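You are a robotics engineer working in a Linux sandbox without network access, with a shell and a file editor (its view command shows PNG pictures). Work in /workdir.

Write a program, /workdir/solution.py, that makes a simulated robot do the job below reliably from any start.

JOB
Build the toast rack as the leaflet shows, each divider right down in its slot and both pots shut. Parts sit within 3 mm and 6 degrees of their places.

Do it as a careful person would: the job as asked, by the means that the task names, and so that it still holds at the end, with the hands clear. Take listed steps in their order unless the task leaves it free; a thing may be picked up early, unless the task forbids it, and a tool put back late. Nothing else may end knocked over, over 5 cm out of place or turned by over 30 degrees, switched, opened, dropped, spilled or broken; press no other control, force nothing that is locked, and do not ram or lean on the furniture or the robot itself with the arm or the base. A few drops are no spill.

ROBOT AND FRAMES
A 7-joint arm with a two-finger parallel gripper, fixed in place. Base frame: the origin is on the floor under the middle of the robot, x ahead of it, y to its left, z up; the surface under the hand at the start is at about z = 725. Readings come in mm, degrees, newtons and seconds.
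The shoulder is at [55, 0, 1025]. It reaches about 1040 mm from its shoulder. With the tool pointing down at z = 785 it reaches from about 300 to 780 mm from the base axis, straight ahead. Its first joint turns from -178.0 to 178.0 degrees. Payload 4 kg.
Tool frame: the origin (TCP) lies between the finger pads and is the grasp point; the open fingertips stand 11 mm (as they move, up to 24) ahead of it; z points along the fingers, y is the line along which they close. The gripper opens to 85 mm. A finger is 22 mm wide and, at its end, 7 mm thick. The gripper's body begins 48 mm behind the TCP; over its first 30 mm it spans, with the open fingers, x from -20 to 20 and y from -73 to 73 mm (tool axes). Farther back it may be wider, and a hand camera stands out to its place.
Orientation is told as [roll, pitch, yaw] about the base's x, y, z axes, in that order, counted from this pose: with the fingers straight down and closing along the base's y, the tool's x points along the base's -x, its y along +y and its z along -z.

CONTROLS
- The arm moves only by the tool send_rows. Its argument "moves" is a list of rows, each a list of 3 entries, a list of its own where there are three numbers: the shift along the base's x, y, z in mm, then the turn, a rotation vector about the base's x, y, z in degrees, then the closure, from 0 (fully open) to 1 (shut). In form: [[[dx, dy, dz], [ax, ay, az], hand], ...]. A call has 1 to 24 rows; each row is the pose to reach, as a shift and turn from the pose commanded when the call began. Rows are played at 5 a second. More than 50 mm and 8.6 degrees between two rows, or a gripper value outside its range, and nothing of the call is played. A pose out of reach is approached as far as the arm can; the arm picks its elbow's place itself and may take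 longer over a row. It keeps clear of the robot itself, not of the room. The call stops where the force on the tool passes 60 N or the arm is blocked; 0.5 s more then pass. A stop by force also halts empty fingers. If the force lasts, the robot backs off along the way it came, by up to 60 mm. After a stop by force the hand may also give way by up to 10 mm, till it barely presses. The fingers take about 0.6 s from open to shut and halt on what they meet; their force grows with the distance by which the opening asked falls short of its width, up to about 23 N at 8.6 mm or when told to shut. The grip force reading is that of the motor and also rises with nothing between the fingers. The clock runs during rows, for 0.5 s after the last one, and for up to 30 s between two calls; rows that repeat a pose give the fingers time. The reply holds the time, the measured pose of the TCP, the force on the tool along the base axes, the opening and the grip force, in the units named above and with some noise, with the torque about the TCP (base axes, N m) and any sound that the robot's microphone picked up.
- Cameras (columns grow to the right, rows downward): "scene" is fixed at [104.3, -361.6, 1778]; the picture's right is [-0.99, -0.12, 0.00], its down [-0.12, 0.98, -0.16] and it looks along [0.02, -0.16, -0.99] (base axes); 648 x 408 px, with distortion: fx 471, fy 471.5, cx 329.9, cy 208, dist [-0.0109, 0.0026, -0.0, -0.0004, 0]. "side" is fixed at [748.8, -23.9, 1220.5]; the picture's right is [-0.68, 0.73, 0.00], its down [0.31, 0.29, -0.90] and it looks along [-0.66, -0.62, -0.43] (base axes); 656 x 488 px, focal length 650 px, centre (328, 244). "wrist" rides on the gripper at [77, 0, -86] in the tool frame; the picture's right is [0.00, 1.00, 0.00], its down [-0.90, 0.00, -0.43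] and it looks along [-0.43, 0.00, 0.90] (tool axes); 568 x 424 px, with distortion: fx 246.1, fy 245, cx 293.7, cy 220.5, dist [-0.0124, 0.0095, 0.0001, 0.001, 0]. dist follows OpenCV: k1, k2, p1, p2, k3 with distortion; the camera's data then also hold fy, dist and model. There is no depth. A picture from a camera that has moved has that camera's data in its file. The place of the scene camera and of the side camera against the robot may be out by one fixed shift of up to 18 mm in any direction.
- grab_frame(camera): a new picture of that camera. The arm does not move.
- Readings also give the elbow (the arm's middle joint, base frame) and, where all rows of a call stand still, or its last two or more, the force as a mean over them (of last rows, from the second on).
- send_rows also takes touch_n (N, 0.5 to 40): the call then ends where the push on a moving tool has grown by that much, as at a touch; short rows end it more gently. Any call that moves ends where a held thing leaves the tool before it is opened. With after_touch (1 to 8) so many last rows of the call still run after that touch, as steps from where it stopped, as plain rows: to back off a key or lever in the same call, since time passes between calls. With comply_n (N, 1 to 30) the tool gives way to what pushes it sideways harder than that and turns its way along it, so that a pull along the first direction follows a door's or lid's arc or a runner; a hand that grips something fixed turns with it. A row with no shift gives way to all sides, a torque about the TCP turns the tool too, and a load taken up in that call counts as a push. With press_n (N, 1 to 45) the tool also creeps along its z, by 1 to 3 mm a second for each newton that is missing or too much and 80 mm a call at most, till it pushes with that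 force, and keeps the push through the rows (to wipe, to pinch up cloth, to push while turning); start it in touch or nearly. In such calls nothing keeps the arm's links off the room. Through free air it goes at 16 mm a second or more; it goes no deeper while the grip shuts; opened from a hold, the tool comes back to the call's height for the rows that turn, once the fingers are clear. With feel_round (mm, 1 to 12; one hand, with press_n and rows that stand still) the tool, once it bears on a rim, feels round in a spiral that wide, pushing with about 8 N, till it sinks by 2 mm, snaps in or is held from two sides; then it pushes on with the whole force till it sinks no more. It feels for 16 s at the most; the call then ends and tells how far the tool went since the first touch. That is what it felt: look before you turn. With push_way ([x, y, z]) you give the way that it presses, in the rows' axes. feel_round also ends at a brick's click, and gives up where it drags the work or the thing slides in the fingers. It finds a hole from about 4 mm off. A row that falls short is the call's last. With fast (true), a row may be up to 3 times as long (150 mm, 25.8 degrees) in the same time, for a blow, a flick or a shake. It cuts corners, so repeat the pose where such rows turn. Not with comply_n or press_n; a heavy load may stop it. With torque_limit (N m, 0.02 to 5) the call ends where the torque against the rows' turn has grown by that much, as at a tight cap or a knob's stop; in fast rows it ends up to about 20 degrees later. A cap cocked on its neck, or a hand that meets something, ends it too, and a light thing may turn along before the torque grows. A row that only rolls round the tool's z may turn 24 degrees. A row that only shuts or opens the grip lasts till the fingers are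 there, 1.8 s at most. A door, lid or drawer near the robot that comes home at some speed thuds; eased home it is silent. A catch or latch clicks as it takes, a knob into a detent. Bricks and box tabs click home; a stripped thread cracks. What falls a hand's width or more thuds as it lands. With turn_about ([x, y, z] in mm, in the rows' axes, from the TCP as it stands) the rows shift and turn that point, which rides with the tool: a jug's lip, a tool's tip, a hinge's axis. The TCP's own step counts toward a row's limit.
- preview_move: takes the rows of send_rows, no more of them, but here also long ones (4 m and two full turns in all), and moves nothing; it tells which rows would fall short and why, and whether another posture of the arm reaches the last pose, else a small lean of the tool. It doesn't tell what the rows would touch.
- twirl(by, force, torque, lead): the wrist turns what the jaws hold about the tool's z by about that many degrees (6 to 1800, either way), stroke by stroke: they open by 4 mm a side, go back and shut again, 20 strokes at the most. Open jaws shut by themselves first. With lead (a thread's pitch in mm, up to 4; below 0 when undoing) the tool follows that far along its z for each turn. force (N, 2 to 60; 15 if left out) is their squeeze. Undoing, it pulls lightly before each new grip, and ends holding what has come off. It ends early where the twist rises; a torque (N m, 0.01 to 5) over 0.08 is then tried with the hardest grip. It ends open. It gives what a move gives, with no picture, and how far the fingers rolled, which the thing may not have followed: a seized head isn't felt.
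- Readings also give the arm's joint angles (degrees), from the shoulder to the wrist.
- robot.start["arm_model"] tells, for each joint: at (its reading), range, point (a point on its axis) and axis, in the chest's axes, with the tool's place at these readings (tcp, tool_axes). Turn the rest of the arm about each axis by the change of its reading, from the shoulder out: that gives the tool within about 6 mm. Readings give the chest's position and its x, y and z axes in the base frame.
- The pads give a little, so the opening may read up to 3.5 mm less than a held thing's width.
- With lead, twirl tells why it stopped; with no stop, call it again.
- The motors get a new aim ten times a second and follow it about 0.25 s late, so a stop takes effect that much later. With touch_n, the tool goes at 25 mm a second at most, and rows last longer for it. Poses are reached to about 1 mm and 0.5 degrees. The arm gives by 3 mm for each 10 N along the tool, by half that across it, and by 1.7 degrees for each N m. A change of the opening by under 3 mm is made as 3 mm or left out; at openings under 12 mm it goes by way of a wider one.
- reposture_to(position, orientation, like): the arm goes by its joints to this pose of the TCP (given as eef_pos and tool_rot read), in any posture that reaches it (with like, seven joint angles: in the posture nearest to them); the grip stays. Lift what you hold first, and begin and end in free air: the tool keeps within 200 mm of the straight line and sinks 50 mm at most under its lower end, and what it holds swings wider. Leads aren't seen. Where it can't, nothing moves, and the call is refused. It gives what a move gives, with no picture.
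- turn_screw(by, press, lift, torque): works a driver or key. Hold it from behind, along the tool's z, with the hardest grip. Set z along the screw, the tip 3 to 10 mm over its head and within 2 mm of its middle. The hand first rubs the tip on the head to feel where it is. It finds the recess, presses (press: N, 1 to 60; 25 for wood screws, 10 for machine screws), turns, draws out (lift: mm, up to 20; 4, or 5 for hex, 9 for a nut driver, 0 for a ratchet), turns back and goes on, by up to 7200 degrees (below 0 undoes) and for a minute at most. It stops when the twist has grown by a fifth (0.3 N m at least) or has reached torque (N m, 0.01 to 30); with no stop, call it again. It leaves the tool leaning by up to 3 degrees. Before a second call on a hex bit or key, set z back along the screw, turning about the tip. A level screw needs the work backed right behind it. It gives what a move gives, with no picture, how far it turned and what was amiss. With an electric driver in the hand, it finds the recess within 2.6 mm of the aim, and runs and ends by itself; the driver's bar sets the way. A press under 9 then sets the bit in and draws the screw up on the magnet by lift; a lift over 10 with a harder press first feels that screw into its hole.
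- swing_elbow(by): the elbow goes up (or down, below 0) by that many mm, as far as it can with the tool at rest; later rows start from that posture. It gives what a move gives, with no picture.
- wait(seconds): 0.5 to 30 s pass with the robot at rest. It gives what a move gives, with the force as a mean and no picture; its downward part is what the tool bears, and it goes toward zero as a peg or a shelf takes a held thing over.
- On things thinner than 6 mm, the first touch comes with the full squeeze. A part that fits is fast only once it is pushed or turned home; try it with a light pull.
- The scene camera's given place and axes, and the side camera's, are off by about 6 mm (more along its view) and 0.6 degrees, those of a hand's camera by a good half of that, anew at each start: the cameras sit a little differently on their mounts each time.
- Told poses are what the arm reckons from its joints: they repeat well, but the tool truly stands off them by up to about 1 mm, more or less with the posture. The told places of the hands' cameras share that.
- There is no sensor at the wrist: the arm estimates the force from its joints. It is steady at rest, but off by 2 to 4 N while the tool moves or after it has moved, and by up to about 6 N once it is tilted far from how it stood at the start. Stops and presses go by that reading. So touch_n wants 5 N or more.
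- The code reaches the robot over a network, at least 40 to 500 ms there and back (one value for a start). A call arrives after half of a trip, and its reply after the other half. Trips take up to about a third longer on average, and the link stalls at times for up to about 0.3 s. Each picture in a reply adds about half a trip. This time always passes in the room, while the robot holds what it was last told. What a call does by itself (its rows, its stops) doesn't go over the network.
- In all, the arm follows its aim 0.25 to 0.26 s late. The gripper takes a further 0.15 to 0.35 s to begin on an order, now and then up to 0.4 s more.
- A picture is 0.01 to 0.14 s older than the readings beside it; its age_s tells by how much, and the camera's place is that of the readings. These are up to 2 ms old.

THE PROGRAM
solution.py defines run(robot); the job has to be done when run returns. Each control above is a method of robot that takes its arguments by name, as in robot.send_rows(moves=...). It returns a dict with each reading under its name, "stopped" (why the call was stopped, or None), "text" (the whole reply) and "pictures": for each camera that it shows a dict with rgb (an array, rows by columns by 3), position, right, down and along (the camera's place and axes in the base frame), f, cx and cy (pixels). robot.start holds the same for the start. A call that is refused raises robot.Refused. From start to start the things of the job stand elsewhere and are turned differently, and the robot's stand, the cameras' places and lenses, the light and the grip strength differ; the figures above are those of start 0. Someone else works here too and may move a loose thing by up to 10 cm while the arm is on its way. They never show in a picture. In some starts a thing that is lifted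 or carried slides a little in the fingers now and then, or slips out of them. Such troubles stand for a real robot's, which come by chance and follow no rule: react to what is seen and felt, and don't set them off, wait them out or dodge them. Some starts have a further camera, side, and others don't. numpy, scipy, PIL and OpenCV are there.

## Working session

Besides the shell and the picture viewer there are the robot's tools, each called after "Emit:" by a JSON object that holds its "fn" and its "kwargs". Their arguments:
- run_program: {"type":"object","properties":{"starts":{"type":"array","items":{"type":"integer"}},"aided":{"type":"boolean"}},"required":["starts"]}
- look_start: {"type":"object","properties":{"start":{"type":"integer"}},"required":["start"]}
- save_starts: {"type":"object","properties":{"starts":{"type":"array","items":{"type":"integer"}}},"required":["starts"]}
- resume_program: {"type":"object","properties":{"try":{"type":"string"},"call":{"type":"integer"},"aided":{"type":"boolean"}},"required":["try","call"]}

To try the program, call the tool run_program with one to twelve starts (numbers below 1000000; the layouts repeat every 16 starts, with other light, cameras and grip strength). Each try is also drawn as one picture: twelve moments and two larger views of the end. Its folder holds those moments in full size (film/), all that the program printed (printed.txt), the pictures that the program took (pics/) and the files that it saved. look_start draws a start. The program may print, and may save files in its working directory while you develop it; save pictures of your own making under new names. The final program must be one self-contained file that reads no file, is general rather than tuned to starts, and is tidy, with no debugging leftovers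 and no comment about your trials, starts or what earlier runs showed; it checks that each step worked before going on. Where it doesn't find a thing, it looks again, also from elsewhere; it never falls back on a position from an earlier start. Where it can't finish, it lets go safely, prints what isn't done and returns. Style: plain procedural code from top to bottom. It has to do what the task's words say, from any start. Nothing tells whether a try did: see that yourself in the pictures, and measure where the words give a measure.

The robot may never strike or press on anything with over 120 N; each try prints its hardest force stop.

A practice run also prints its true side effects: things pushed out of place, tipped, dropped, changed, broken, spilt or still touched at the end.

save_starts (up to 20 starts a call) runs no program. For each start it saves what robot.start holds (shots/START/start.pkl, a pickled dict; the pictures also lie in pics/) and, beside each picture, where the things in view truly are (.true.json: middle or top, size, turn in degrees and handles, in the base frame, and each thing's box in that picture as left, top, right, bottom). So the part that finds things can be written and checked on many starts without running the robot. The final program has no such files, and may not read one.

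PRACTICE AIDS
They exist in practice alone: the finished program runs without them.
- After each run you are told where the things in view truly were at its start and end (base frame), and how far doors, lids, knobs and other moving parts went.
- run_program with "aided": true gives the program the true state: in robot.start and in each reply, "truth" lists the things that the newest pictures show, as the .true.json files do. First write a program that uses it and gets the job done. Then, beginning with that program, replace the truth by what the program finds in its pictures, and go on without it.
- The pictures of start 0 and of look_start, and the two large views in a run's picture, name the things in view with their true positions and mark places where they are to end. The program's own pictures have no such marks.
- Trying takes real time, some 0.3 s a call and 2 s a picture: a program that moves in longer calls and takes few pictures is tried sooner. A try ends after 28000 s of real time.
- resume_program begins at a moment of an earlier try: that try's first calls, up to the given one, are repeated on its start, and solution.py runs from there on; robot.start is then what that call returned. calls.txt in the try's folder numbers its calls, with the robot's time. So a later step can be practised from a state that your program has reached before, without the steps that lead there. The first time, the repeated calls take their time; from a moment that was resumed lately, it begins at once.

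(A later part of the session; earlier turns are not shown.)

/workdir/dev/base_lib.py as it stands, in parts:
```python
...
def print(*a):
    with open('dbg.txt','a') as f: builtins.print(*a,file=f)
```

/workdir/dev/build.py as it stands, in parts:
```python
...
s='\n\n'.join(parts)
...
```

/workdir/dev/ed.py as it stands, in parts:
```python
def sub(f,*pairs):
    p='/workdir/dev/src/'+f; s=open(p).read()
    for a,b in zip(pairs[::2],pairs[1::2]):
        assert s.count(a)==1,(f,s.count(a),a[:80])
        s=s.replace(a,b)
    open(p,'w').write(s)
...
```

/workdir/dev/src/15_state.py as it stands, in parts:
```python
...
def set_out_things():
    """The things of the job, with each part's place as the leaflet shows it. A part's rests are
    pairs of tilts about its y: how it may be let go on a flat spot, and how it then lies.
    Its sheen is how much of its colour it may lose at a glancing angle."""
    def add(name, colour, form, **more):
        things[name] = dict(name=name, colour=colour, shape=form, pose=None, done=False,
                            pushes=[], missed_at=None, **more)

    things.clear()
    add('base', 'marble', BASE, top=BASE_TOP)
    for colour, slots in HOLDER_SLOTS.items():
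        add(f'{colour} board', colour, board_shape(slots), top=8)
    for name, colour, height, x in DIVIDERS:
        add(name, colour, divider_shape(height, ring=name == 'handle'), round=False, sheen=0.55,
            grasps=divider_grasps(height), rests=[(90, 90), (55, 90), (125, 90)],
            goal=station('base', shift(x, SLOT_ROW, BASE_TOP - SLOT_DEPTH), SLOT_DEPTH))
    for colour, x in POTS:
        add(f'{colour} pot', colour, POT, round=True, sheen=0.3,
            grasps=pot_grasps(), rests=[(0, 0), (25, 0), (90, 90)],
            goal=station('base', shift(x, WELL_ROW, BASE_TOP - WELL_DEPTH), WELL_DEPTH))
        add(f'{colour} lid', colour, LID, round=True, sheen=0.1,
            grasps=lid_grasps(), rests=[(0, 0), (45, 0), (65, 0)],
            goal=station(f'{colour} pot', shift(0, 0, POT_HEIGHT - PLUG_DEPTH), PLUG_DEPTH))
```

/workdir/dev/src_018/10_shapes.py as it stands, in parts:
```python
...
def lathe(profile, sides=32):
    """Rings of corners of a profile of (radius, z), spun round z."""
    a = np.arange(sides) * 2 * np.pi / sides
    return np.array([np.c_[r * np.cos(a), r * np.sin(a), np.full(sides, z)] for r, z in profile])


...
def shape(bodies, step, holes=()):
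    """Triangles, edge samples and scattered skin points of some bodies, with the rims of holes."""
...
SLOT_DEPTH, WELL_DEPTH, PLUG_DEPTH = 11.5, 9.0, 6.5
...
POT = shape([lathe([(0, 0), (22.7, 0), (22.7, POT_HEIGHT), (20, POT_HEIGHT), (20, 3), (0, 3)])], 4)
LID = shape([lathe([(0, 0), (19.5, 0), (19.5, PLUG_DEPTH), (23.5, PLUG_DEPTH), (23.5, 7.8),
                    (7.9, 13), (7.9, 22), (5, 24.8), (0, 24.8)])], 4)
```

```bash
cd /workdir/dev; cat src/27_map.py src/30_motion.py src/40_looking.py
```

```text
# ---------------------------------------------------------------- what stands in the way

MAP_CELL, MAP_SIZE = 2.0, 1100


def map_cells(points):
    cells = np.clip(points[..., :2] / MAP_CELL + MAP_SIZE / 2, 0, MAP_SIZE - 1).astype(int)
    return cells[..., 1], cells[..., 0]


def height_at(heights, points):
    return heights[map_cells(points)]


def clearance(points, heights, room=0):
    """How far some points could sink before one of them is nearer than its room to what is below."""
    return (points[:, 2] - room - height_at(heights, points)).min()


def height_map(some_things, floor, spread=3):
    """The height of the highest surface over each cell, widened over some cells."""
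    heights = np.array(np.broadcast_to(floor, (MAP_SIZE, MAP_SIZE)), np.float32)
    for thing in some_things:
        points = apply(thing['pose'], np.concatenate([thing['shape']['skin'], thing['shape']['edges'][:, 0]]))
        np.maximum.at(heights, map_cells(points), points[:, 2].astype(np.float32))
    return cv2.dilate(cv2.morphologyEx(heights, cv2.MORPH_CLOSE, np.ones((3, 3))), np.ones((spread, spread)))


def obstacles(spread, but=None):
    """The height map of all that lies on the table, but for one thing."""
    return height_map([thing for thing in lying(things) if thing is not but], rig['table'] + rig['clutter'], spread)


def work_area():
    """The cells under and between the base and the boards."""
    rims = np.concatenate([apply(thing['pose'], thing['shape']['edges'][:, 0]) for thing in known(FURNITURE)])
    hull = cv2.convexHull(np.column_stack(map_cells(rims)[::-1]).astype(np.int32))
    return cv2.fillConvexPoly(np.zeros((MAP_SIZE, MAP_SIZE), np.uint8), hull, 1)


def map_table(views):
    """The cells that aren't dark floor, and the height to allow on the table for whatever is neither wood
    nor mat. Such things are taken to be as high as a beaker, and large ones to rise like the leaning leaflet."""
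    cell = 3 * MAP_CELL
    points = lattice((0, 0), MAP_CELL * MAP_SIZE / 2, [rig['table']], cell)[0]
    masks = [covered(view, known(things)) for view in views]
    wood, count = gather(points, views, [likeness(view, 'table') for view in views], masks)
    mat = gather(points, views, [likeness(view, 'mat') for view in views], masks)[0]
    bright = gather(points, views, [view['rgb'].mean(2) for view in views], masks)[0]
    ours = height_at(height_map(known(things), work_area(), 15), points) > 0
    patches = ndimage.label(ndimage.binary_opening(wood > 0.5, iterations=2) | ours)[0]
    top = np.isin(patches, patches[ours]) & (patches > 0) & ~ours
    extent = cv2.fillConvexPoly(np.zeros(top.shape, np.uint8), cv2.convexHull(np.argwhere(top)[:, ::-1]), 1) > 0
    bright /= np.median(bright[top])
    floor = ndimage.binary_opening(~ours & (bright < np.where(extent, 0.45, 0.8)), iterations=5)
    strange = extent & ~ours & (count > 0) & (wood + mat < 0.4)
    blots, number = ndimage.label(ndimage.binary_opening(strange, iterations=2))
    taken = (blots > 0) & (ndimage.mean(bright, blots, range(number + 1)) > 0.45)[blots]
    taken = ndimage.binary_closing(taken, iterations=4) & ~ours
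    depth = ndimage.distance_transform_edt(taken | ~extent) * cell
    heights = (taken * np.clip(1.75 * depth, 95, 280)).astype(np.float32)
    return [cv2.resize(chart, (MAP_SIZE, MAP_SIZE), interpolation=cv2.INTER_NEAREST)
            for chart in ((~floor).astype(np.uint8), heights)]
# ---------------------------------------------------------------- moving

def bearing_of(point):
    return np.degrees(np.arctan2(point[1] - SHOULDER[1], point[0] - SHOULDER[0]))


def attitude(pose):
    """The tool's lean about x and y, and its twist from the arm's bearing. The last joint is
    near the middle of its range at a twist of 180."""
    lean = swing(UP, -pose[:3, 2])
    plumb = turn(*-lean) @ pose @ FINGERS_DOWN
    twist = np.degrees(np.arctan2(plumb[1, 0], plumb[0, 0])) - bearing_of(pose[:3, 3])
    return np.array([lean[0], lean[1], twist % 360])


def posed(point, lean_x, lean_y, twist):
    return shift(*point) @ turn(lean_x, lean_y, 0) @ turn(0, 0, twist + bearing_of(point)) @ FINGERS_DOWN


def wrist_of(pose):
    return pose[:3, 3] - WRIST_TO_TCP * pose[:3, 2] - SHOULDER


def in_reach(pose):
    """Whether the arm, with its elbow up, gets its wrist there and can bend it that far."""
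    wrist = wrist_of(pose)
    span = norm(wrist)
    if span > 718 or np.hypot(*wrist[:2]) < 230:
        return False
    along = (span ** 2 + UPPER_ARM ** 2 - FOREARM ** 2) / (2 * span ** 2) * wrist
    elbow = along + np.sqrt(UPPER_ARM ** 2 - along @ along) * unit(UP - wrist[2] * wrist / span ** 2)
    return (wrist - elbow) @ pose[:3, 2] > FOREARM * np.cos(np.radians(110))


def take_reading(reply):
    axes = np.eye(4)
    axes[:3, :3] = Rotation.from_euler('xyz', reply['tool_rot'], degrees=True).as_matrix()
    arm.update(pose=shift(*reply['eef_pos']) @ axes @ FINGERS_DOWN, opening=reply['opening'], time=reply['t'])
    return reply


def rows_to(poses):
    """Rows for the arm; turns go on beyond half a circle rather than jump to the other side."""
    rows, last = [], np.zeros(3)
    for pose in poses:
        short = turn_between(arm['pose'], pose)
        last = min(short, short - 360 * unit(short), key=lambda way: norm(way - last))
        rows.append([(pose[:3, 3] - arm['pose'][:3, 3]).tolist(), last.tolist(), arm['closure']])
    return rows


def follow(poses, step=35, **options):
    """Go through the poses on straight lines. False if the arm refused, was stopped or fell short."""
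    rows = [arm['pose']]
    for pose in poses:
        start = rows[-1]
        way, twist = pose[:3, 3] - start[:3, 3], turn_between(start, pose)
        count = int(max(norm(way) / step, norm(twist) / 7.5)) + 1
        for share in np.arange(1, count + 1) / count:
            rows.append(turn(*twist * share) @ start)
            rows[-1][:3, 3] = start[:3, 3] + way * share
    for first in range(1, len(rows), 23):
        some = rows[first:first + 23]
        try:
            reply = take_reading(arm['robot'].send_rows(moves=rows_to(some + some[-1:]), **options))
        except arm['robot'].Refused:
            log('   halt refused')  #DBG
            return False
        missed = norm(arm['pose'][:3, 3] - some[-1][:3, 3]) > 5 or norm(turn_between(arm['pose'], some[-1])) > 3
        if reply['stopped'] or missed:
            log('   halt', reply['t'], str(reply['stopped'])[:60], np.array(reply['eef_pos']) - some[-1][:3, 3], reply['contact_force'], reply['joint angles'] if not reply['stopped'] else '')  #DBG
            return False
    return True


def feel_to(pose, step=4):
    """Go to a pose slowly. False if a touch ended the move."""
    return follow([pose], step, touch_n=7)


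def feel_round():
    """Let the arm feel round for the hole under the held part, and press the part in lightly."""
    take_reading(arm['robot'].send_rows(moves=rows_to([arm['pose']] * 3), press_n=10, feel_round=3,
                                        push_way=[0, 0, -1]))


def set_opening(opening):
    arm['closure'] = float(np.clip(1 - opening / FULL_OPENING, 0, 1))
    take_reading(arm['robot'].send_rows(moves=rows_to([arm['pose']] * 3)))


def route(start, end):
    """Poses that go straight up from the start, across above all that is in the way, and down to the end."""
    points = [hand_points(FULL_OPENING)[0], hand_points(round(arm['opening']))[0]]
    if arm['held']:
        points.append(apply(arm['held']['in_hand'], arm['held']['shape']['edges'][:, 0]))
    points, heights = np.concatenate(points), np.maximum(obstacles(21), rig['table'] + POT_HEIGHT + 8)
    first, last = (np.r_[pose[:3, 3], attitude(pose)] for pose in (start, end))
    count = int(max(norm((last - first)[:3]) / 25, norm((last - first)[3:]) / 6.5)) + 2
    poses = [posed(between[:3], *between[3:]) for between in np.linspace(first, last, count)]
    levels = np.array([pose[2, 3] + max(0, -clearance(apply(pose, points), heights, 15)) for pose in poses])
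    levels = ndimage.maximum_filter1d(levels, 3)
    levels = np.minimum(np.maximum.accumulate(levels), np.maximum.accumulate(levels[::-1])[::-1])
    for pose, level in zip(poses, levels):
        pose[2, 3] = level
        wrist = wrist_of(pose)
        pose[:2, 3] -= wrist[:2] * max(0, 1 - np.sqrt(max(722 ** 2 - wrist[2] ** 2, 1)) / np.hypot(*wrist[:2]))
    return poses[:1] + poses + poses[-1:] + [end]


def passable(end):
    """Ask the arm whether it can follow the route to a pose."""
    way = route(arm['pose'], end)
    way = [way[round(k)] for k in np.linspace(0, len(way) - 3, min(len(way) // 2, 20))] + [end]
    try:
        reply = arm['robot'].preview_move(moves=rows_to(way))
    except arm['robot'].Refused:
        return False
    if 'every row is in reach' not in reply['text']: log('   preview', attitude(arm['pose']), attitude(end), reply['text'][:200].replace('\n', ' '))  #DBG
    return 'every row is in reach' in reply['text']


def travel(end):
    """Take the hand to a pose over everything in the way; the last way down is under the touch guard."""
    poses = route(arm['pose'], end)
    if poses[-2][2, 3] - end[2, 3] < 5:
        return follow(poses)
    return follow(poses[:-1]) and follow([end], 20, touch_n=10)


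def unwind():
    """Lift the hand and bring the arm back to its plain posture over the work area."""
    high = raised(arm['pose'], max(0, SHOULDER[2] - 30 - arm['pose'][2, 3]))
    follow([raised(arm['pose'], min(60, high[2, 3] - arm['pose'][2, 3])), route(high, high)[0]])
    bearing = bearing_of(rig['middle'])
    home = posed(SHOULDER + apply(turn(0, 0, bearing), np.array([450, 0, 0])), 0, 0, 180)
    orientation = Rotation.from_matrix((home @ FINGERS_DOWN)[:3, :3]).as_euler('xyz', degrees=True)
    try:
        take_reading(arm['robot'].reposture_to(position=home[:3, 3].tolist(), orientation=orientation.tolist(),
                                               like=[float(bearing), 20, 0, 90, 0, 70, 0]))
    except arm['robot'].Refused:
        travel(home)
    log('   unwound', arm['pose'][:3, 3])  #DBG
# ---------------------------------------------------------------- looking

def look():
    take_reading(arm['robot'].wait(seconds=0.5))
    reply = arm['robot'].grab_frame(camera='wrist')
    record(reply)  #DBG
    return make_view(reply['pictures']['wrist'], arm['pose'], arm['opening'])


def look_from(poses):
    """One view from each pose, or from as near to it as the arm gets."""
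    views = []
    for pose in poses:
        if not travel(pose) and not arm['held']:
            unwind()
            travel(pose)
        views.append(look())
    return views


def wide_views(offset=0):
    """Six views of the whole work area from high up; with an offset, from other places and more steeply."""
    if not arm['held']:
        set_opening(FULL_OPENING)
    return look_from([shift(*SHOULDER) @ turn(0, 0, bearing_of(rig['middle']) + offset + side)
                      @ shift(radius - 2 * abs(offset), 0, 25) @ turn(0, abs(offset) / 2 - lean, 0)
                      @ turn(0, 0, 180) @ FINGERS_DOWN
                      for radius, lean, side in ((420, 20, -32), (420, 20, 0), (420, 20, 32),
                                                 (560, 33, 30), (560, 33, 0), (560, 33, -30))])


def close_views(point, distance, aside, twists=(80, 180, 280)):
    """Views of a point from several sides, with the TCP some distance over it and somewhat aside."""
    heights, poses = obstacles(21), []
    for twist in sorted(twists, reverse=bool(attitude(arm['pose'])[2] > 180)):
        for lean in range(0, 60, 4):
            pose = (shift(*point) @ turn(0, 0, bearing_of(point)) @ turn(0, -lean, 0) @ turn(0, 0, twist)
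                    @ FINGERS_DOWN @ shift(0, aside, -distance))
            pose = raised(pose, max(0, -clearance(apply(pose, hand_points(FULL_OPENING)[0]), heights, 20)))
            if in_reach(pose):
                poses.append(pose)
                break
    return look_from(poses)


def move_to(thing, pose):
    """Note a thing's new pose; what sits in it goes along."""
    for part in lying(PARTS):
        stop = part['goal'] if part['done'] else seat_of(part, part['pose'])
        if stop and stop['on'] == thing['name']:
            move_to(part, pose @ inv(thing['pose']) @ part['pose'])
    thing['pose'] = pose


def confirm(thing, views, slack, least=SEEN):
    """Check that a thing is still about where it was, and refine its pose."""
    pose = fit(thing, thing['pose'], views, slack, reaches=(6, 4, 3, 2, 1.5))
    share = support(thing, pose, views)[0]
    log('   confirm', thing['name'], (inv(thing['pose']) @ pose)[:3, 3], turn_between(thing['pose'], pose), round(share, 2), check(thing, pose))  #DBG
    if share >= least:
        move_to(thing, pose)
    return share >= least


def find_furniture():
    """Find the boards and the base, and with them the camera's true mount. Returns the views, or None."""
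    base, pink, purple = (things[name] for name in FURNITURE)
    for offset in (0, -20, 20):
        views = wide_views(offset)
        pink['pose'], purple['pose'] = find_flat(pink, views, 500), find_flat(purple, views, 500)
        if pink['pose'] is None or purple['pose'] is None:
            continue
        balance_colours(pink, views)
        calibrate(pink, views)
        rig['middle'] = (pink['pose'][:3, 3] + purple['pose'][:3, 3]) / 2
        base['pose'] = find_flat(base, views, 220)
        if base['pose'] is not None:
            views += close_views(base['pose'][:3, 3], 220, 0, (60, 180, 300))
            balance_colours(base, views)
            calibrate(base, views)
            for board in (pink, purple):
                board['pose'] = fit(board, raised(board['pose'], rig['table'] - board['pose'][2, 3]), views, FLAT)
            return views
    return None


def find_loose(part, views, least=FAINT):
    """Poses in which a part may lie, the likeliest first."""
    finds = [in_seats(part, views)]
    if part['round'] or finds[0][1] < SEEN + 0.05:
        finds = anywhere(part, views) + finds
    return [pose for pose, share in finds if share > least]


def survey(offset=0):
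    """Look over the work area again and bring every pose up to date. Returns the views."""
    views = wide_views(offset)
    for thing in known(FURNITURE):
        if not confirm(thing, views, FLAT):
            pose = find_flat(thing, views, 220 if thing['name'] == 'base' else 500)
            if pose is not None:
                move_to(thing, pose)
    for part in lying(PARTS):
        close = nearest_views(middle_of(part, part['pose']), views, 4)
        if close and not part['done'] and support(part, fit(part, part['pose'], close, STILL), close)[0] < FAINT:
            part['pose'] = (find_loose(part, views, SURE) + [part['pose']])[0]
            log('   moved?', part['name'], check(part, part['pose']))  #DBG
    return views


def inspect(part, pose):
    """Look at a likely place closely, from three sides. Returns the part's pose and share, and the views."""
    views = close_views(middle_of(part, pose), 70 + part['shape']['radius'], 90)
    if not views:
        return pose, 0, views
    pose, share = settle(part, [pose, fit(part, pose, views, LOOSE, reaches=(14, 12, 10, 8))], views)
    log('   inspect', part['name'], middle_of(part, pose), pose[:3, 2], round(share, 2), check(part, pose))  #DBG
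    return pose, share, views


def locate(part):
    """Measure a part where it was last seen; if it isn't there, search for it, from ever more places."""
    views = []
    if part['pose'] is not None:
        part['pose'], share, views = inspect(part, part['pose'])
        if share >= SEEN + 0.1:
            return True
    for offset in (None, 0, -16, 16)[not views:]:
        part['pose'], finds = None, []
        for pose in find_loose(part, views, SEEN) if offset is None else find_loose(part, survey(offset)):
            finds.append(inspect(part, pose))
            if finds[-1][1] >= SURE:
                break
        pose, share, _ = max(finds, key=lambda find: find[1], default=(None, 0, None))
        if share >= (SEEN - 0.05 if offset else SEEN + 0.05):
            part['pose'] = pose
            return True
    return False
```

```bash
cd /workdir/dev; cat src/50_planning.py src/60_handling.py src/70_run.py
```

```text
# ---------------------------------------------------------------- choosing grasps and places

EASY, REGRASP = 6.0, 8.0    # the cost below which no other way is sought, and that of setting a part down
SHALLOWER = 2.0             # by how much a grasp may stay higher where the ground is in the way
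SPINS = [turn(0, 0, a) for a in range(0, 360, 15)]


def spins(part):
    """The turns about its own z that leave a part looking the same."""
    return SPINS if part['round'] else SPINS[::12]


def hand_gap(tool, opening, heights):
    points, room = hand_points(round(opening))
    return clearance(apply(tool, points), heights, room)


def hand_cost(tool, width, maps, watched, drop):
    """How awkward it is to have the hand there, on a part of some width, and to see a point from it.
    The hand may stay higher by up to the drop. Infinite where it can't be."""
    if tool[2, 2] > -0.45 or not in_reach(tool) or not in_reach(raised(tool, 90)):
        return np.inf
    short = max(0, -hand_gap(tool, width, maps['tight']))
    if short > drop or hand_gap(raised(tool, short), width + 7, maps['tight']) < -0.1:
        return np.inf
    lean_x, lean_y, twist = attitude(tool)
    sight = np.linspace(watched, (tool @ rig['mount'])[:3, 3], 40)[3:]
    return ((lean_x ** 2 + lean_y ** 2) / 900 + ((twist - 180) / 140) ** 8 + short / 3
            + 1.0 * (hand_gap(raised(tool, short), width + 10, maps['roomy']) < -0.1)
            + 1.5 * (clearance(sight, maps['tight']) < 0))


def holds(part, pose, in_hand, width, maps, depth=0, drop=0):
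    """The cost of holding a part at a pose in a given way, for each spin that its symmetry allows."""
    watched, tool = pose[:3, 3] + UP * (depth + 5), inv(in_hand)
    return np.array([hand_cost(pose @ spin @ tool, width, maps, watched, drop) for spin in spins(part)])


def leeway(stop):
    """From how high a part may be let go."""
    return stop['depth'] / 2 if stop['depth'] else 25


def free_spots(part, count):
    """The roomiest flat places on the boards, as board names and points in their frames."""
    heights, spots = obstacles(3, part), []
    points = lattice((0, -50), 80, [8], 10).reshape(-1, 3)
    for board in known(FURNITURE[1:]):
        flat = (heights < board['pose'][2, 3] + 9) & (heights > board['pose'][2, 3] + 7)
        room = height_at(cv2.distanceTransform(flat.astype(np.uint8), cv2.DIST_L2, 3), apply(board['pose'], points))
        spots.append((room.max(), board['name'], points[room.argmax()]))
    return [spot[1:] for spot in sorted(spots, key=lambda spot: -spot[0])[:count]]


def spare_stations(part):
    """Where a part can be set down to be taken anew: flat spots, and the holders' free slots."""
    stops, form = [], part['shape']
    for board, point in free_spots(part, 2):
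        for tilt, settled in part['rests']:
            for heading in range(0, 360, 30 if tilt else 360):
                seats = [turn(0, 0, heading) @ turn(0, a, 0) @ shift(*-form['middle']) for a in (tilt, settled)]
                seats = [shift(*point - UP * apply(seat, form['faces'])[..., 2].min()) @ seat for seat in seats]
                stops.append(station(board, seats[0], 0, inv(seats[0]) @ seats[1]))
    if not part['round']:
        heights = obstacles(9, part)
        stops += [stop for stop in holder_stations()
                  if height_at(heights, place_of(stop)[:3, 3]) < rig['table'] + HOLDER_TOP + 2]
    return stops


def ways_on(part, stops, maps):
    """What it costs to get a part to its goal, the first of the stations: from each station,
    and from being held by each grasp."""
    def table(poses, depths, drops):
        return np.array([[holds(part, pose, grasp['in_hand'], grasp['width'], maps, depth, drop).min()
                          for grasp in part['grasps']] for pose, depth, drop in zip(poses, depths, drops)])

    depths = [stop['depth'] for stop in stops]
    put = table([place_of(stop) for stop in stops], depths, [min(leeway(stop), 5) for stop in stops])
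    take = table([place_of(stop) @ stop['topple'] for stop in stops[1:]], depths[1:], np.zeros(len(stops)))
    from_station = np.r_[0, np.full(len(stops) - 1, np.inf)]
    for _ in range(4):
        from_grasp = (put + from_station[:, None]).min(0) + [grasp['cost'] for grasp in part['grasps']]
        from_station[1:] = [REGRASP + (costs + from_grasp).min() for costs in take]
    return from_station, from_grasp


def maps_without(part):
    return dict(tight=obstacles(3, part), roomy=obstacles(7, part))


def grasp_pose(part, grasp, spin, maps):
    """The tool's pose for a grasp, higher if the fingertips would meet the ground."""
    tool = part['pose'] @ spin @ inv(grasp['in_hand'])
    return raised(tool, np.clip(-hand_gap(tool, grasp['width'], maps['tight']), 0, SHALLOWER))


def choose_grasp(part, maps):
    """The best grasp that leads on to the goal, with the spin of the part and the opening for it."""
    with_part = obstacles(3)
    depth = max(0, -clearance(part['pose'][None, :3, 3], maps['tight']))
    for spare in (False, True):
        from_grasp = ways_on(part, [part['goal']] + (spare_stations(part) if spare else []), maps)[1]
        options = []
        for grasp, onward in zip(part['grasps'], from_grasp):
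            costs = onward + holds(part, part['pose'], grasp['in_hand'], grasp['width'], maps, depth, SHALLOWER)
            for cost, spin in zip(costs, spins(part)):
                if cost < np.inf:
                    tool = grasp_pose(part, grasp, spin, maps)
                    plays = [play for play in (7, 10, 14, 20) if grasp['width'] + play < FULL_OPENING
                             and hand_gap(tool, grasp['width'] + play, with_part) > -0.1]
                    if plays:
                        options.append((cost + (20 - plays[-1]) / 8, grasp, spin, grasp['width'] + plays[-1], tool))
        options.sort(key=lambda option: option[0])
        log('   grasps', part['name'], spare, len(options), np.array([o[0] for o in options[:4]]))  #DBG
        for cost, grasp, spin, opening, tool in options[:12]:
            if (spare or cost < EASY) and passable(tool):
                log('   grasp', round(cost, 1), [g is grasp for g in part['grasps']].index(True), attitude(tool), opening)  #DBG
                return grasp, spin, opening
    return None


def push_poses(contact, way, maps, with_part):
    """The least awkward first and last pose of the shut hand for pushing at a point, and their cost."""
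    options = [(np.inf, None)]
    for lean in (0, 12, 24, 36):
        for twist in range(60, 301, 30):
            tool = posed(contact, *apply(turn(0, 0, bearing_of(contact)), np.array([0, -lean, 0]))[:2], twist)
            tool = tool @ shift(0, 0, -fingertip(0))
            tool = raised(tool, contact[2] - 8 - apply(tool, hand_points(0)[0])[:, 2].min())
            path = [shift(*way * share) @ tool for share in np.linspace(-0.55, 0.75, 6)]
            lift = max([-hand_gap(path[0], 0, with_part)] + [-hand_gap(pose, 0, maps['tight']) for pose in path]) + 1.5
            if lift < 5.5 and tool[:3, 2] @ unit(way) < 0.15:
                ends = [raised(pose, max(lift, 0)) for pose in path[::5]]
                options.append((max(hand_cost(end, 0, maps, contact + UP, 0) for end in ends), ends))
    return min(options, key=lambda option: option[0])


def choose_push(part, maps):
    """The tool's first and last pose for pushing a part to where it is easier to grasp."""
    skin, middle = apply(part['pose'], part['shape']['skin']), middle_of(part, part['pose'])
    with_part, options = obstacles(3), []
    for heading in range(0, 360, 30):
        way = apply(turn(0, 0, heading), np.array([40, 0, 0]))
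        ahead, aside, _ = apply(turn(0, 0, -heading), skin - middle).T
        for side in (-0.75, 0, 0.75):
            contact = skin[np.argmin(ahead + 2 * abs(aside - side * aside.max()))].copy()
            contact[2] = skin[norm((skin - contact)[:, :2], axis=1) < 7, 2].max()
            lever = (contact - middle) * [1, 1, 0]
            swivel = np.degrees(np.cross(lever, way) / (1000 + lever @ lever))
            move = shift(*contact + way) @ turn(*swivel) @ shift(*-contact)
            moved = apply(move, skin)
            barred = np.mean((height_at(maps['tight'], moved) > moved[:, 2] + 4)
                             | (height_at(rig['table top'], moved) == 0))
            cost, ends = push_poses(contact, way, maps, with_part)
            if cost < np.inf and barred < 0.25:
                ease = min(holds(part, move @ part['pose'], grasp['in_hand'], grasp['width'], maps, 0, SHALLOWER).min()
                           for grasp in part['grasps'])
                options.append((cost + 40 * barred + min(ease, 8) + norm(moved.mean(0) - rig['middle']) / 30
                                + 4 * part['pushes'].count(heading), heading, ends))
    for cost, heading, ends in sorted(options, key=lambda option: option[0])[:12]:
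        if passable(ends[0]):
            part['pushes'].append(heading)
            log('   push', round(cost, 1), heading, ends[0][:3, 3], attitude(ends[0]))  #DBG
            return ends
    return None


def goal_is_clear(part, maps):
    """Whether no stray part lies in a part's place, and the hand can get there with some grasp."""
    strays = height_map([other for other in lying(PARTS) if other is not part and not other['done']], 0)
    return (clearance(apply(place_of(part['goal']), part['shape']['skin']), strays) > 0
            and ways_on(part, [part['goal']], maps)[1].min() < np.inf)


def choose_place(part):
    """The best station for the held part, as it sits in the fingers now, and its spin there."""
    maps = maps_without(part)
    for spare in (False, True):
        stops = [part['goal']] + (spare_stations(part) if spare else [])
        from_station = ways_on(part, stops, maps)[0] if spare else [0]
        options = [(cost + min(onward, 100), stop, spin)
                   for stop, onward in zip(stops, from_station) for cost, spin in zip(
                       holds(part, place_of(stop), part['in_hand'], arm['opening'], maps, stop['depth'], leeway(stop)),
                       spins(part)) if cost < np.inf]
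        options.sort(key=lambda option: option[0])
        for cost, stop, spin in options[:12]:
            if (spare or cost < EASY) and passable(place_of(stop) @ spin @ inv(part['in_hand'])):
                log('   place', round(cost, 1), stop['on'], stop['seat'][:3, 3], stop['seat'][:3, 2], attitude(place_of(stop) @ spin @ inv(part['in_hand'])))  #DBG
                return stop, spin
    return None
# ---------------------------------------------------------------- picking and placing

GRIPPED = (0.5, 0.3, 0.5, 0.7, 2, 0.7)  # slack of a part that sits in the fingers as it was taken
SLIDING = (4, 0.5, 4, 2, 10, 2)         # slack of a part that has slid between the pads
SLIDES = ([shift(x, 0, z) for x in (-8, 0, 8) for z in range(-21, 22, 7)]
          + [turn(0, a, 0) for a in either_way(5, 10, 16, 24, 38, 55, 75)])
NUDGES = [(0, 0), (0, 0), (2, 0), (-2, 0), (0, 1.5), (0, -1.5)]     # after each miss of a slot
PATIENCE = 900                          # seconds to spend on one part before going on to the next


def still_there(part, view):
    """Check a part, and the furniture that it sits in, in a view from just above it. A part that
    was missed from here before, and then found unmoved, is merely hard to see from here."""
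    stop, missed_at = seat_of(part, part['pose']), part['missed_at']
    if stop and stop['on'] in FURNITURE and confirm(things[stop['on']], [view], STANDING):
        seen = confirm(part, [view], SEATED)
    else:
        seen = confirm(part, [view], STILL, SEEN - 0.05)
    part['missed_at'] = None if seen else part['pose']
    return seen or (missed_at is not None and alike(part, part['pose'], missed_at, 3, 6))


def grip(part, grasp, spin):
    """Shut the fingers, and take note of the part in them if their opening is about its width."""
    slip = (inv(arm['pose']) @ part['pose'] @ spin @ inv(grasp['in_hand']))[:3, 3]
    set_opening(0)
    log('   gripped', arm['opening'], grasp['width'], slip)  #DBG
    if -3.5 < arm['opening'] - grasp['width'] < 6.5:
        in_hand = shift(slip[0], 0, slip[2]) @ grasp['in_hand']
        part.update(in_hand=in_hand, as_taken=in_hand, as_slid=in_hand, done=False)
        arm['held'] = part
    return arm['held'] is part


def push(part, maps):
    """Push a part that can't be grasped where it lies a little way along; one that stands topples."""
    ends = None if seat_of(part, part['pose']) else choose_push(part, maps)
    if ends is None:
        unwind()
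        return
    set_opening(0)
    if travel(raised(ends[0], 25)) and feel_to(ends[0]):
        follow([ends[1]], 4, touch_n=10)
    follow([raised(arm['pose'], 45)], 15)


def pick(part, maps):
    """Take a part from where it lies. False if it has moved, the fingers miss it, or there is no grasp."""
    choice = choose_grasp(part, maps)
    if choice is None:
        push(part, maps)
        return False
    grasp, spin, opening = choice
    set_opening(opening)
    tool = grasp_pose(part, grasp, spin, maps)
    crest = apply(part['pose'], part['shape']['edges'][:, 0])[:, 2].max()
    hover = np.clip(crest + 8 - apply(tool, hand_points(round(opening))[0])[:, 2].min(), 25, 45)
    if not travel(raised(tool, hover)):
        grasp['cost'] += 2
    elif still_there(part, look()):
        tool = grasp_pose(part, grasp, spin, maps)
        follow([raised(tool, hover - 4)])
        feel_to(tool)
        if norm(arm['pose'][:3, 3] - tool[:3, 3]) < 3 and grip(part, grasp, spin):
            follow([raised(arm['pose'], SLOT_DEPTH + 5)], 6)
            return True
        grasp['cost'] += 2
        set_opening(opening)
    follow([raised(arm['pose'], 45)], 15)
    return False


def measure_grip(part, view):
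    """Find how the held part sits in the fingers, even if it has slid. False if it isn't seen there."""
    tool, frame = view['tool'], view['tool'] @ shift(0, 0, 3)
    worth = (evidence(view, part) - 0.12) * (1 - covered(view, lying(PARTS))) / 60

    def judged(pose):
        share, score = support(part, pose, [view])
        return pose, share, score + (worth * silhouette(view, apply(pose, part['shape']['faces']))).sum()

    pose, share, score = judged(fit(part, tool @ part['as_slid'], [view], GRIPPED, frame, (3, 2, 1.5)))
    guesses = [part['as_slid'], part['as_taken']]
    if share < SURE + 0.1:
        guesses += [slide @ part['as_taken'] for slide in SLIDES]
    slid = max((judged(fit(part, tool @ guess, [view], SLIDING, frame)) for guess in guesses), key=lambda find: find[2])
    log('   grip', round(share, 2), round(slid[1], 2), round(score), round(slid[2]), (inv(tool) @ pose @ inv(part['as_taken']))[:3, 3], turn_between(part['as_taken'], inv(tool) @ pose), '|', (inv(tool) @ slid[0] @ inv(part['as_taken']))[:3, 3], turn_between(part['as_taken'], inv(tool) @ slid[0]), check(part, pose), check(part, slid[0]))  #DBG
    if slid[1] > FAINT and slid[2] > score + 0.08 * abs(score) + 5:
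        pose, share, part['as_slid'] = slid[0], slid[1], inv(tool) @ slid[0]
    if share > FAINT:
        part['in_hand'] = inv(tool) @ pose
    return share > FAINT


def line_up(part, stop, spin, nudge):
    """Bring the held part just over a station, measuring both on the way down. Returns the
    tool's pose for setting it in, or None if the part or the station isn't as expected."""
    def wanted():
        return place_of(stop) @ shift(*nudge, 0) @ spin @ inv(part['in_hand'])

    maps, holder = maps_without(part), things[stop['on']]
    if not travel(raised(wanted(), stop['depth'] + 30)) and arm['opening'] > 3:
        follow([raised(arm['pose'], 20)])
    for attempt in range(5):
        view = look()
        if arm['opening'] < 3 or not measure_grip(part, view):
            return None
        ground = holder if holder['name'] in FURNITURE else things['base']
        if stop['depth'] and not confirm(ground, [view], STANDING, FAINT + 0.05):
            survey()
            return None
        if ground is not holder and not attempt:
            confirm(holder, [view], IN_WELL, FAINT + 0.05)
        tool = wanted()
        short = max(0, -hand_gap(tool, arm['opening'], maps['tight']))
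        aside, askew = norm((tool - arm['pose'])[:2, 3]), norm(turn_between(arm['pose'], tool))
        if short > leeway(stop) or aside > 30 or askew > 20:
            return None
        if not stop['depth'] or (attempt and aside < 0.7 and askew < 1.2):
            break
        follow([raised(tool, max(arm['pose'][2, 3] - tool[2, 3], stop['depth'] + 5))], 10)
        feel_to(raised(tool, stop['depth'] + 5))
    return raised(tool, short)


def let_go(part, pose):
    """Open the fingers a little and lift the hand clear. The part is taken to lie at the pose."""
    set_opening(arm['opening'] + 11)
    part['pose'], arm['held'] = pose, None
    follow([raised(arm['pose'], 45)], 15)


def abandon(part):
    """Lower whatever is in the fingers onto a free spot, and let go."""
    if arm['opening'] > 3:
        board, point = free_spots(part, 1)[0]
        spot = apply(things[board]['pose'], point)
        if travel(posed(spot + UP * 130, 0, 0, 180)):
            feel_to(posed(spot + UP * (fingertip(arm['opening']) + 3), 0, 0, 180))
        let_go(part, None)
    part['pose'], arm['held'] = None, None


def set_in(part, stop, tool):
    """Lower the held part until it touches, and feel it in if it catches on the rim.
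    Returns whether it then sits as low as it should."""
    follow([raised(tool, arm['pose'][2, 3] - tool[2, 3])], 10)
    feel_to(raised(tool, -10), 2)
    above, depth = arm['pose'][2, 3] - tool[2, 3], stop['depth']
    log('   lowered', round(above, 1), (arm['pose'] - tool)[:2, 3], arm['opening'])  #DBG
    if depth and 3.5 < above < depth + 2 and arm['opening'] > 3:
        feel_round()
        measure_grip(part, look())
        above = (arm['pose'] @ part['in_hand'] - place_of(stop))[2, 3]
        log('   felt', round(above, 1), (arm['pose'] - tool)[:3, 3], arm['opening'])  #DBG
    return arm['opening'] > 3 and (-8 < above < 0.55 * depth if depth else above < 15)


def put_down(part):
    """Set the held part into its place or, if this grip won't do, on a spare station."""
    misses = 0
    for _ in range(len(NUDGES) + 2):
        choice = choose_place(part) if arm['opening'] > 3 else None
        if choice is None:
            break
        stop, spin = choice
        tool = line_up(part, stop, spin, NUDGES[misses % len(NUDGES)])
        if tool is None:
            if arm['opening'] > 3 and not measure_grip(part, look()):
                break
        elif set_in(part, stop, tool):
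            let_go(part, place_of(stop) @ stop['topple'])
            return
        else:
            misses += 1
            follow([raised(tool, max(arm['pose'][2, 3] - tool[2, 3], stop['depth']) + 8)], 5)
    log('   abandon', part['name'], arm['opening'])  #DBG
    abandon(part)


def in_place(part):
    """Whether the measured pose is that of the part's place."""
    return part['pose'] is not None and seat_of(part, part['pose']) is part['goal']


def sits_home(part):
    """Check, just after letting go, that no other pose suits the picture much better than its place."""
    views = [look()]
    seated, free = (fit(part, part['pose'], views, slack, reaches=(5, 4, 3, 2, 1.5)) for slack in (SEATED, LOOSE))
    (share, score), (_, free_score) = support(part, seated, views), support(part, free, views)
    log('   home', round(share, 2), round(score), round(free_score), check(part, seated), check(part, free))  #DBG
    part['pose'] = seated
    return share > SEEN + 0.05 and score > 0.7 * free_score and not belied(part, seated, views)


def install(part):
    """Get one part into its place, from wherever it is or gets to."""
    measured = part['pose'] is not None and not in_place(part) and bool(seat_of(part, part['pose']))
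    deadline = arm['time'] + PATIENCE
    for _ in range(12):
        log('--', part['name'], measured)  #DBG
        if not measured and not locate(part):
            return
        measured, maps = False, maps_without(part)
        if in_place(part):
            part['done'] = True
        elif not goal_is_clear(part, maps):
            log('   blocked')  #DBG
            return
        elif pick(part, maps):
            put_down(part)
            part['done'] = in_place(part) and sits_home(part)
        if part['done'] or arm['time'] > deadline:
            return
# ---------------------------------------------------------------- the job from start to end

def start_up(robot):
    """Take the camera's told mount, and the middle of the work area from where the scene camera aims."""
    arm.update(robot=robot, closure=0.0, held=None)
    take_reading(robot.start)
    wrist, scene = robot.start['pictures']['wrist'], robot.start['pictures']['scene']
    camera = shift(*wrist['position'])
    camera[:3, :3] = Rotation.from_matrix(np.column_stack([wrist['right'], wrist['down'], wrist['along']])).as_matrix()
    eye, along = np.array(scene['position']), np.array(scene['along'])
    rig.update(mount=inv(arm['pose']) @ camera, cast=np.array([0.04, 0.05]), table=TABLE,
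               middle=eye + along * (TABLE - eye[2]) / along[2])
    rig['table top'], rig['clutter'] = np.ones((MAP_SIZE, MAP_SIZE), np.uint8), np.zeros((MAP_SIZE, MAP_SIZE))
    set_out_things()


def find_parts(views):
    """Find all parts, and give each of two like dividers the slot on its side."""
    for name in PARTS:
        things[name]['pose'] = (find_loose(things[name], views) + [None])[0]
        log('found', name, check(things[name], things[name]['pose']))  #DBG
    for left, right in zip(PARTS[1:7:2], PARTS[2:7:2]):
        pair = known([left, right])
        for part, pose in zip(pair, sorted([part['pose'] for part in pair],
                                           key=lambda pose: (inv(things['base']['pose']) @ pose)[0, 3])):
            part['pose'] = pose
    rig['table top'], rig['clutter'] = map_table(views)


def check_rack():
    """Look at the rack from three sides and strike off the parts that don't sit in their places."""
    base = things['base']
    views = close_views(base['pose'][:3, 3] + UP * 40, 140, 140, (60, 180, 300))
    confirm(base, views, FLAT)
    for part in known(PARTS):
        if part['done']:
            part['pose'], share = settle(part, [part['pose']], views)
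            log('   check', part['name'], round(share, 2), np.array(misplacement(part, part['pose'], place_of(part['goal']))), check(part, part['pose']))  #DBG
            part['done'] = share > FAINT and alike(part, part['pose'], place_of(part['goal']), 3, 6)


def run(robot):
    """Find everything, put the parts in one by one, and go over whatever the check finds amiss."""
    start_up(robot)
    views = find_furniture()
    if views is None:
        print('Not done: the base and the two boards were not found.')
        return
    find_parts(views)
    for _ in range(3):
        for part in (things[name] for name in PARTS):
            under = things[part['goal']['on']]
            if not part['done'] and (under['done'] or under['name'] in FURNITURE):
                install(part)
        check_rack()
        undone = [name for name in PARTS if not things[name]['done']]
        if not undone:
            break
    travel(posed(SHOULDER + apply(turn(0, 0, bearing_of(rig['middle'])), np.array([450, 0, 0])), 0, 0, 180))
    print('Not done: ' + ', '.join(undone) + '.' if undone else 'The toast rack is built.')
```

```bash
cd /workdir/dev; export OMP_NUM_THREADS=1 OPENBLAS_NUM_THREADS=1; cp -r src src_020; cat t20.py; (time python t20.py old 017 018 > o1.txt 2>&1) 2>&1 | grep real; tail -15 o1.txt | cut -c1-200
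```

```text
# replay all inspections: t20.py tag prefix...   (SRC env picks the source dir)
from h import *
import re
res=[]
for d in sorted(sum([glob.glob(f'/workdir/runs/{p}*') for p in sys.argv[2:]],[])):
    run=d.split('/')[-1]; L=load2(run); T=open(d+'/dbg.txt').read()
    for m in re.finditer(r'\[(\d+)\]    inspect ([a-z ]+) \[([^\]]*)\] \[([^\]]*)\]',T):
        i=int(m[1]); n=m[2]; th=things[n]
        if not th['round']: continue
        V=[at(L,k,i) for k in (i-2,i-1,i)]
        p=th['pose']
        c=np.array(m[3].split(),float)
        if p is None or norm(middle_of(th,p)-c)>10: p=shift(*c)@turn(*swing(UP,np.array(m[4].split(),float)))@shift(*-th['shape']['middle'])
        ts=[t for k in (i-2,i-1,i) for t in L[k]['truth'] or [] if t['name']==TN[n] and norm(t['centre']-c)<15]
        if not ts: continue
        pose,share=settle(th,[p,fit(th,p,V,LOOSE,reaches=(14,12,10,8))],V)
        res.append((run,i,n,norm(middle_of(th,pose)-ts[0]['centre']),angle(pose[:3,2],UP),ts[0]['tilt'],share))
pickle.dump(res,open(f'r20_{sys.argv[1]}.pkl','wb'))
for n in PARTS[7:]:
    s=np.array([r[3:] for r in res if r[2]==n]); print(n,len(s),'err',np.percentile(s[:,0],[50,90,100]),'share',np.percentile(s[:,3],[0,10,50]))
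for r in res:
    if abs(r[4]-r[5])>12 or r[3]>3.5 or r[6]<0.55: print(r[:3],np.array(r[3:]))
real	3m32.310s
yellow pot 28 err [1.   2.08 3.28] share [0.52 0.61 0.76]
red pot 20 err [0.77 1.52 2.06] share [0.61 0.68 0.77]
yellow lid 42 err [ 0.82  1.95 10.97] share [0.32 0.59 0.71]
red lid 20 err [1.52 2.39 2.67] share [0.56 0.62 0.7 ]
('017_start7', 302, 'yellow pot') [  0.47 178.24 180.     0.53]
('017_start8', 184, 'yellow pot') [ 2.26 10.59  0.    0.52]
('018_start58', 122, 'yellow pot') [  3.28 177.52   0.     0.77]
('018_start58', 140, 'yellow lid') [  0.77 137.23 137.     0.54]
('018_start58', 144, 'yellow lid') [  0.55 137.53 137.     0.52]
('018_start58', 153, 'yellow lid') [  0.48 137.99 137.     0.55]
('018_start58', 158, 'yellow lid') [10.97 12.82  0.    0.32]
```

```bash
cd /workdir/dev; export OMP_NUM_THREADS=1 OPENBLAS_NUM_THREADS=1; python - <<'E'
from ed import *
sub('10_shapes.py' if False else '10_shapes.py',
"""LID = shape([lathe([(0, 0), (19.5, 0), (19.5, PLUG_DEPTH), (23.5, PLUG_DEPTH), (23.5, 7.8),
""","""LID = shape([lathe([(0, 0), (17.5, 0), (19.5, 2), (19.5, PLUG_DEPTH), (23.5, PLUG_DEPTH), (23.5, 7.8),
""")
sub('15_state.py',"LID, round=True, sheen=0.1,","LID, round=True, sheen=0.3,")
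E
grep -n "17.5, 0" src/10_shapes.py; grep -n sheen src/15_state.py
(python t7.py 0 > o2.txt 2>&1 &) ; python t20.py new 017 018 > o1.txt 2>&1; tail -15 o1.txt | cut -c1-200; sleep 120; tail -25 o2.txt | cut -c1-200
```

```text
168:LID = shape([lathe([(0, 0), (17.5, 0), (19.5, 2), (19.5, PLUG_DEPTH), (23.5, PLUG_DEPTH), (23.5, 7.8),
133:    Its sheen is how much of its colour it may lose at a glancing angle."""
143:        add(name, colour, divider_shape(height, ring=name == 'handle'), round=False, sheen=0.55,
147:        add(f'{colour} pot', colour, POT, round=True, sheen=0.3,
150:        add(f'{colour} lid', colour, LID, round=True, sheen=0.3,
yellow pot 28 err [1.   2.08 3.28] share [0.52 0.61 0.76]
red pot 20 err [0.77 1.52 2.06] share [0.61 0.68 0.77]
yellow lid 42 err [ 0.85  1.99 11.17] share [0.31 0.67 0.72]
red lid 20 err [1.44 2.3  2.68] share [0.59 0.67 0.72]
('017_start7', 302, 'yellow pot') [  0.47 178.24 180.     0.53]
('017_start8', 184, 'yellow pot') [ 2.26 10.59  0.    0.52]
('018_start58', 122, 'yellow pot') [  3.28 177.52   0.     0.77]
('018_start58', 158, 'yellow lid') [11.17 12.86  0.    0.31]
```

```bash
cd /workdir/dev; sleep 100; pgrep -f t7.py; tail -25 o2.txt | cut -c1-200; cat x_chaos.py; cat build.py
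```

```text
7130


# ---- chaos: drop parts on the way
_travel = travel
CH = dict(n=0, rng=None, last=None)
def travel(end):
    p = arm['held']
    if p is not None and CH['last'] is not p['as_taken']:
        CH['last'] = p['as_taken']
        if CH['rng'] is None: CH['rng'] = np.random.default_rng(int(abs(arm['pose'][0, 3]) * 1000) + SEED)
        if CH['n'] < DROPS and not p.get('dropped') and CH['rng'].random() < CHANCE.get(p['name'].split()[-1], 0):
            CH['n'] += 1; p['dropped'] = True
            poses = route(arm['pose'], end); k = int(CH['rng'].integers(1, len(poses) - 1))
            follow(poses[:k]); log('   chaos', p['name'], k, len(poses), arm['pose'][:3, 3])
            o = arm['opening']; arm['closure'] = float(np.clip(1 - (o + 12) / FULL_OPENING, 0, 1))
            follow([poses[min(k, len(poses) - 3)]], 15); arm['robot'].wait(seconds=0.5); set_opening(0)
            return False
    return _travel(end)
SEED, DROPS, CHANCE = 3, 3, dict(handle=0.3, divider=0.22, pot=0.35, lid=0.5)
import glob,sys
mode=sys.argv[1]
parts=[open(f).read().rstrip('\n')+'\n' for f in sorted(glob.glob('/workdir/dev/src/*.py'))]
s='\n\n'.join(parts)
if mode=='final': s=''.join(l for l in s.splitlines(True) if not l.rstrip().endswith('#DBG'))
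else:
    s+=open('/workdir/dev/devtail.py').read()
    for extra in sys.argv[2:]: s+=open(f'/workdir/dev/{extra}.py').read()
compile(s,'solution.py','exec'); open('/workdir/solution.py','w').write(s); print(len(s.splitlines()),'lines')
```

```bash
cd /workdir/dev; while pgrep -f t7.py >/dev/null; do sleep 5; done; tail -25 o2.txt | cut -c1-200
```

```text
       | 1.3/t0:0 s0.79 (2) | 1.2/t0:0 s0.64 (2) | 1.1/t22:23 s0.76 (1) | 0.6/t18:19 s0.62 (1) 16.7
009_start36 | 4.0/y-1 | 5.9/y-0 | 0.7/y-0 s0.90 1.2/y-0 s0.90 z725.7 | 2.2/y-0 | 2.5/y0 7.5
       | 0.7/y0/t0:0 s0.69 | 1.1/y-0/t0:0 s0.90 | 0.9/y-0/t0:0 s0.78 | 1.1/y-0/t0:0 s0.85 | 1.4/y0/t0:0 s0.83 | 0.8/y-0/t0:0 s0.84 | 1.0/y0/t0:0 s0.73 3.8
       | 0.7/t2:0 s0.74 (3) | 1.8/t0:0 s0.63 (2) | 0.5/t25:25 s0.72 (2) | 1.1/t0:0 s0.67 (1) 24.0
009_start37 | 2.8/y1 | 6.4/y1 | 2.6/y0 s0.81 1.2/y0 s0.89 z725.1 | 2.2/y1 | 1.7/y0 8.7
       | 1.2/y0/t0:0 s0.71 | 1.5/y1/t0:0 s0.83 | 1.1/y1/t0:0 s0.79 | 1.8/y1/t0:0 s0.87 | 0.8/y0/t0:0 s0.78 | 1.3/y1/t0:0 s0.78 | 1.0/y0/t0:0 s0.77 4.6
       | 1.1/t0:0 s0.65 (3) | 2.2/t0:0 s0.65 (2) | 1.5/t1:0 s0.75 (2) | 0.6/t0:0 s0.64 (1) 29.6
009_start39 | 3.5/y-0 | 4.2/y0 | 1.5/y-0 s0.77 1.7/y-0 s0.80 z725.6 | 2.4/y-0 | 2.9/y0 11.5
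       | 1.3/y0/t0:0 s0.75 | 0.8/y-0/t0:0 s0.86 | 0.9/y-0/t0:0 s0.87 | 1.0/y-0/t0:0 s0.86 | 1.3/y0/t0:0 s0.76 | 0.8/y-0/t0:0 s0.84 | 0.8/y0/t0:0 s0.72 4.3
       | 1.2/t0:0 s0.58 (3) | 2.8/t4:0 s0.65 (2) | 1.5/t0:0 s0.75 (2) | 1.6/t20:20 s0.80 (1) 31.9
009_start40 | 3.1/y0 | 2.1/y0 | 2.3/y-0 s0.84 0.6/y-0 s0.83 z725.1 | 1.8/y0 | 1.7/y0 12.4
       | 1.6/y0/t0:0 s0.80 | 1.0/y0/t0:0 s0.86 | 0.8/y0/t0:0 s0.83 | 0.8/y0/t0:0 s0.90 | 1.1/y0/t0:0 s0.78 | 0.9/y0/t0:0 s0.86 | 1.1/y0/t0:0 s0.79 5.8
       | 2.0/t0:0 s0.66 (2) | 2.5/t5:0 s0.68 (2) | 0.6/t20:20 s0.81 (1) | 0.3/t20:20 s0.84 (1) 24.6
009_start43 | 3.5/y-0 | 3.7/y0 | 1.1/y-0 s0.90 1.4/y-0 s0.90 z725.3 | 2.2/y-0 | 1.7/y0 9.3
       | 1.4/y0/t0:0 s0.75 | 1.2/y-0/t0:0 s0.84 | 1.0/y-0/t0:0 s0.86 | 0.8/y0/t0:0 s0.91 | 1.3/y-0/t0:0 s0.80 | 1.5/y-0/t0:0 s0.82 | 1.2/y0/t0:0 s0.77 3.9
       | 0.7/t16:15 s0.81 (2) | 1.5/t0:0 s0.81 (2) | 1.6/t0:0 s0.68 (1) | 0.7/t24:24 s0.74 (1) 28.0
009_start45 | 4.8/y-0 | 6.5/y0 | 0.8/y-0 s0.91 0.5/y-0 s0.92 z724.9 | 1.5/y-0 | 1.6/y0 16.6
       | 1.1/y0/t0:0 s0.77 | 1.0/y-0/t0:0 s0.85 | 1.1/y-0/t0:0 s0.84 | 0.5/y-0/t0:0 s0.90 | 0.8/y0/t0:0 s0.77 | 1.1/y-0/t0:0 s0.89 | 0.9/y0/t0:0 s0.83 7.8
       | 1.0/t3:0 s0.64 (4) | 1.9/t0:0 s0.64 (2) | 0.9/t0:0 s0.78 (3) | 0.6/t19:18 s0.73 (1) 53.8
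009_start46 | 3.1/y0 | 4.4/y1 | 3.0/y1 s0.87 0.4/y0 s0.90 z725.0 | 1.6/y0 | 1.8/y0 12.6
       | 0.9/y0/t0:0 s0.75 | 0.9/y0/t0:0 s0.89 | 0.8/y0/t0:0 s0.82 | 0.8/y0/t0:0 s0.86 | 1.1/y0/t0:0 s0.84 | 0.8/y0/t0:0 s0.89 | 0.8/y0/t0:0 s0.81 5.2
       | 2.2/t0:0 s0.68 (3) | 1.5/t5:0 s0.72 (2) | 0.9/t20:20 s0.84 (2) | 0.7/t0:0 s0.75 (1) 30.2
009_start47 | 3.0/y-0 | 2.7/y-0 | 1.7/y-0 s0.91 1.1/y0 s0.92 z725.3 | 1.9/y-0 | 2.0/y0 10.3
       | 0.9/y0/t0:0 s0.79 | 0.8/y-0/t0:0 s0.91 | 0.7/y-0/t0:0 s0.84 | 1.0/y0/t0:0 s0.90 | 1.3/y-0/t0:0 s0.85 | 0.5/y0/t0:0 s0.86 | 1.4/y-0/t0:0 s0.81 5.1
       | 0.9/t15:15 s0.87 (3) | 0.8/t0:0 s0.68 (2) | 1.0/t20:20 s0.79 (2) | 0.6/t0:0 s0.74 (1) 33.5
```

```bash
cd /workdir/dev; python - <<'E'
import re
T=open('o2.txt').read()
errs=[float(x) for x in re.findall(r'\| (\d+\.\d)/',T)]
print(len(errs),sorted(errs)[-12:]); print([l[:160] for l in T.splitlines() if 'None' in l or 'Error' in l or 'MISS' in l])
print(sorted(float(x) for x in re.findall(r' s(0\.\d+)',T))[:10])
E
sed -i 's/^SEED, DROPS, CHANCE = 3, 3,/SEED, DROPS, CHANCE = 4, 3,/' x_chaos.py; python build.py dev x_chaos
```

```text
192 [4.2, 4.4, 4.6, 4.8, 5.4, 5.8, 5.9, 6.4, 6.5, 6.8, 7.4, 9.3]
[]
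[0.58, 0.6, 0.62, 0.63, 0.63, 0.64, 0.64, 0.64, 0.64, 0.65]
1690 lines
```

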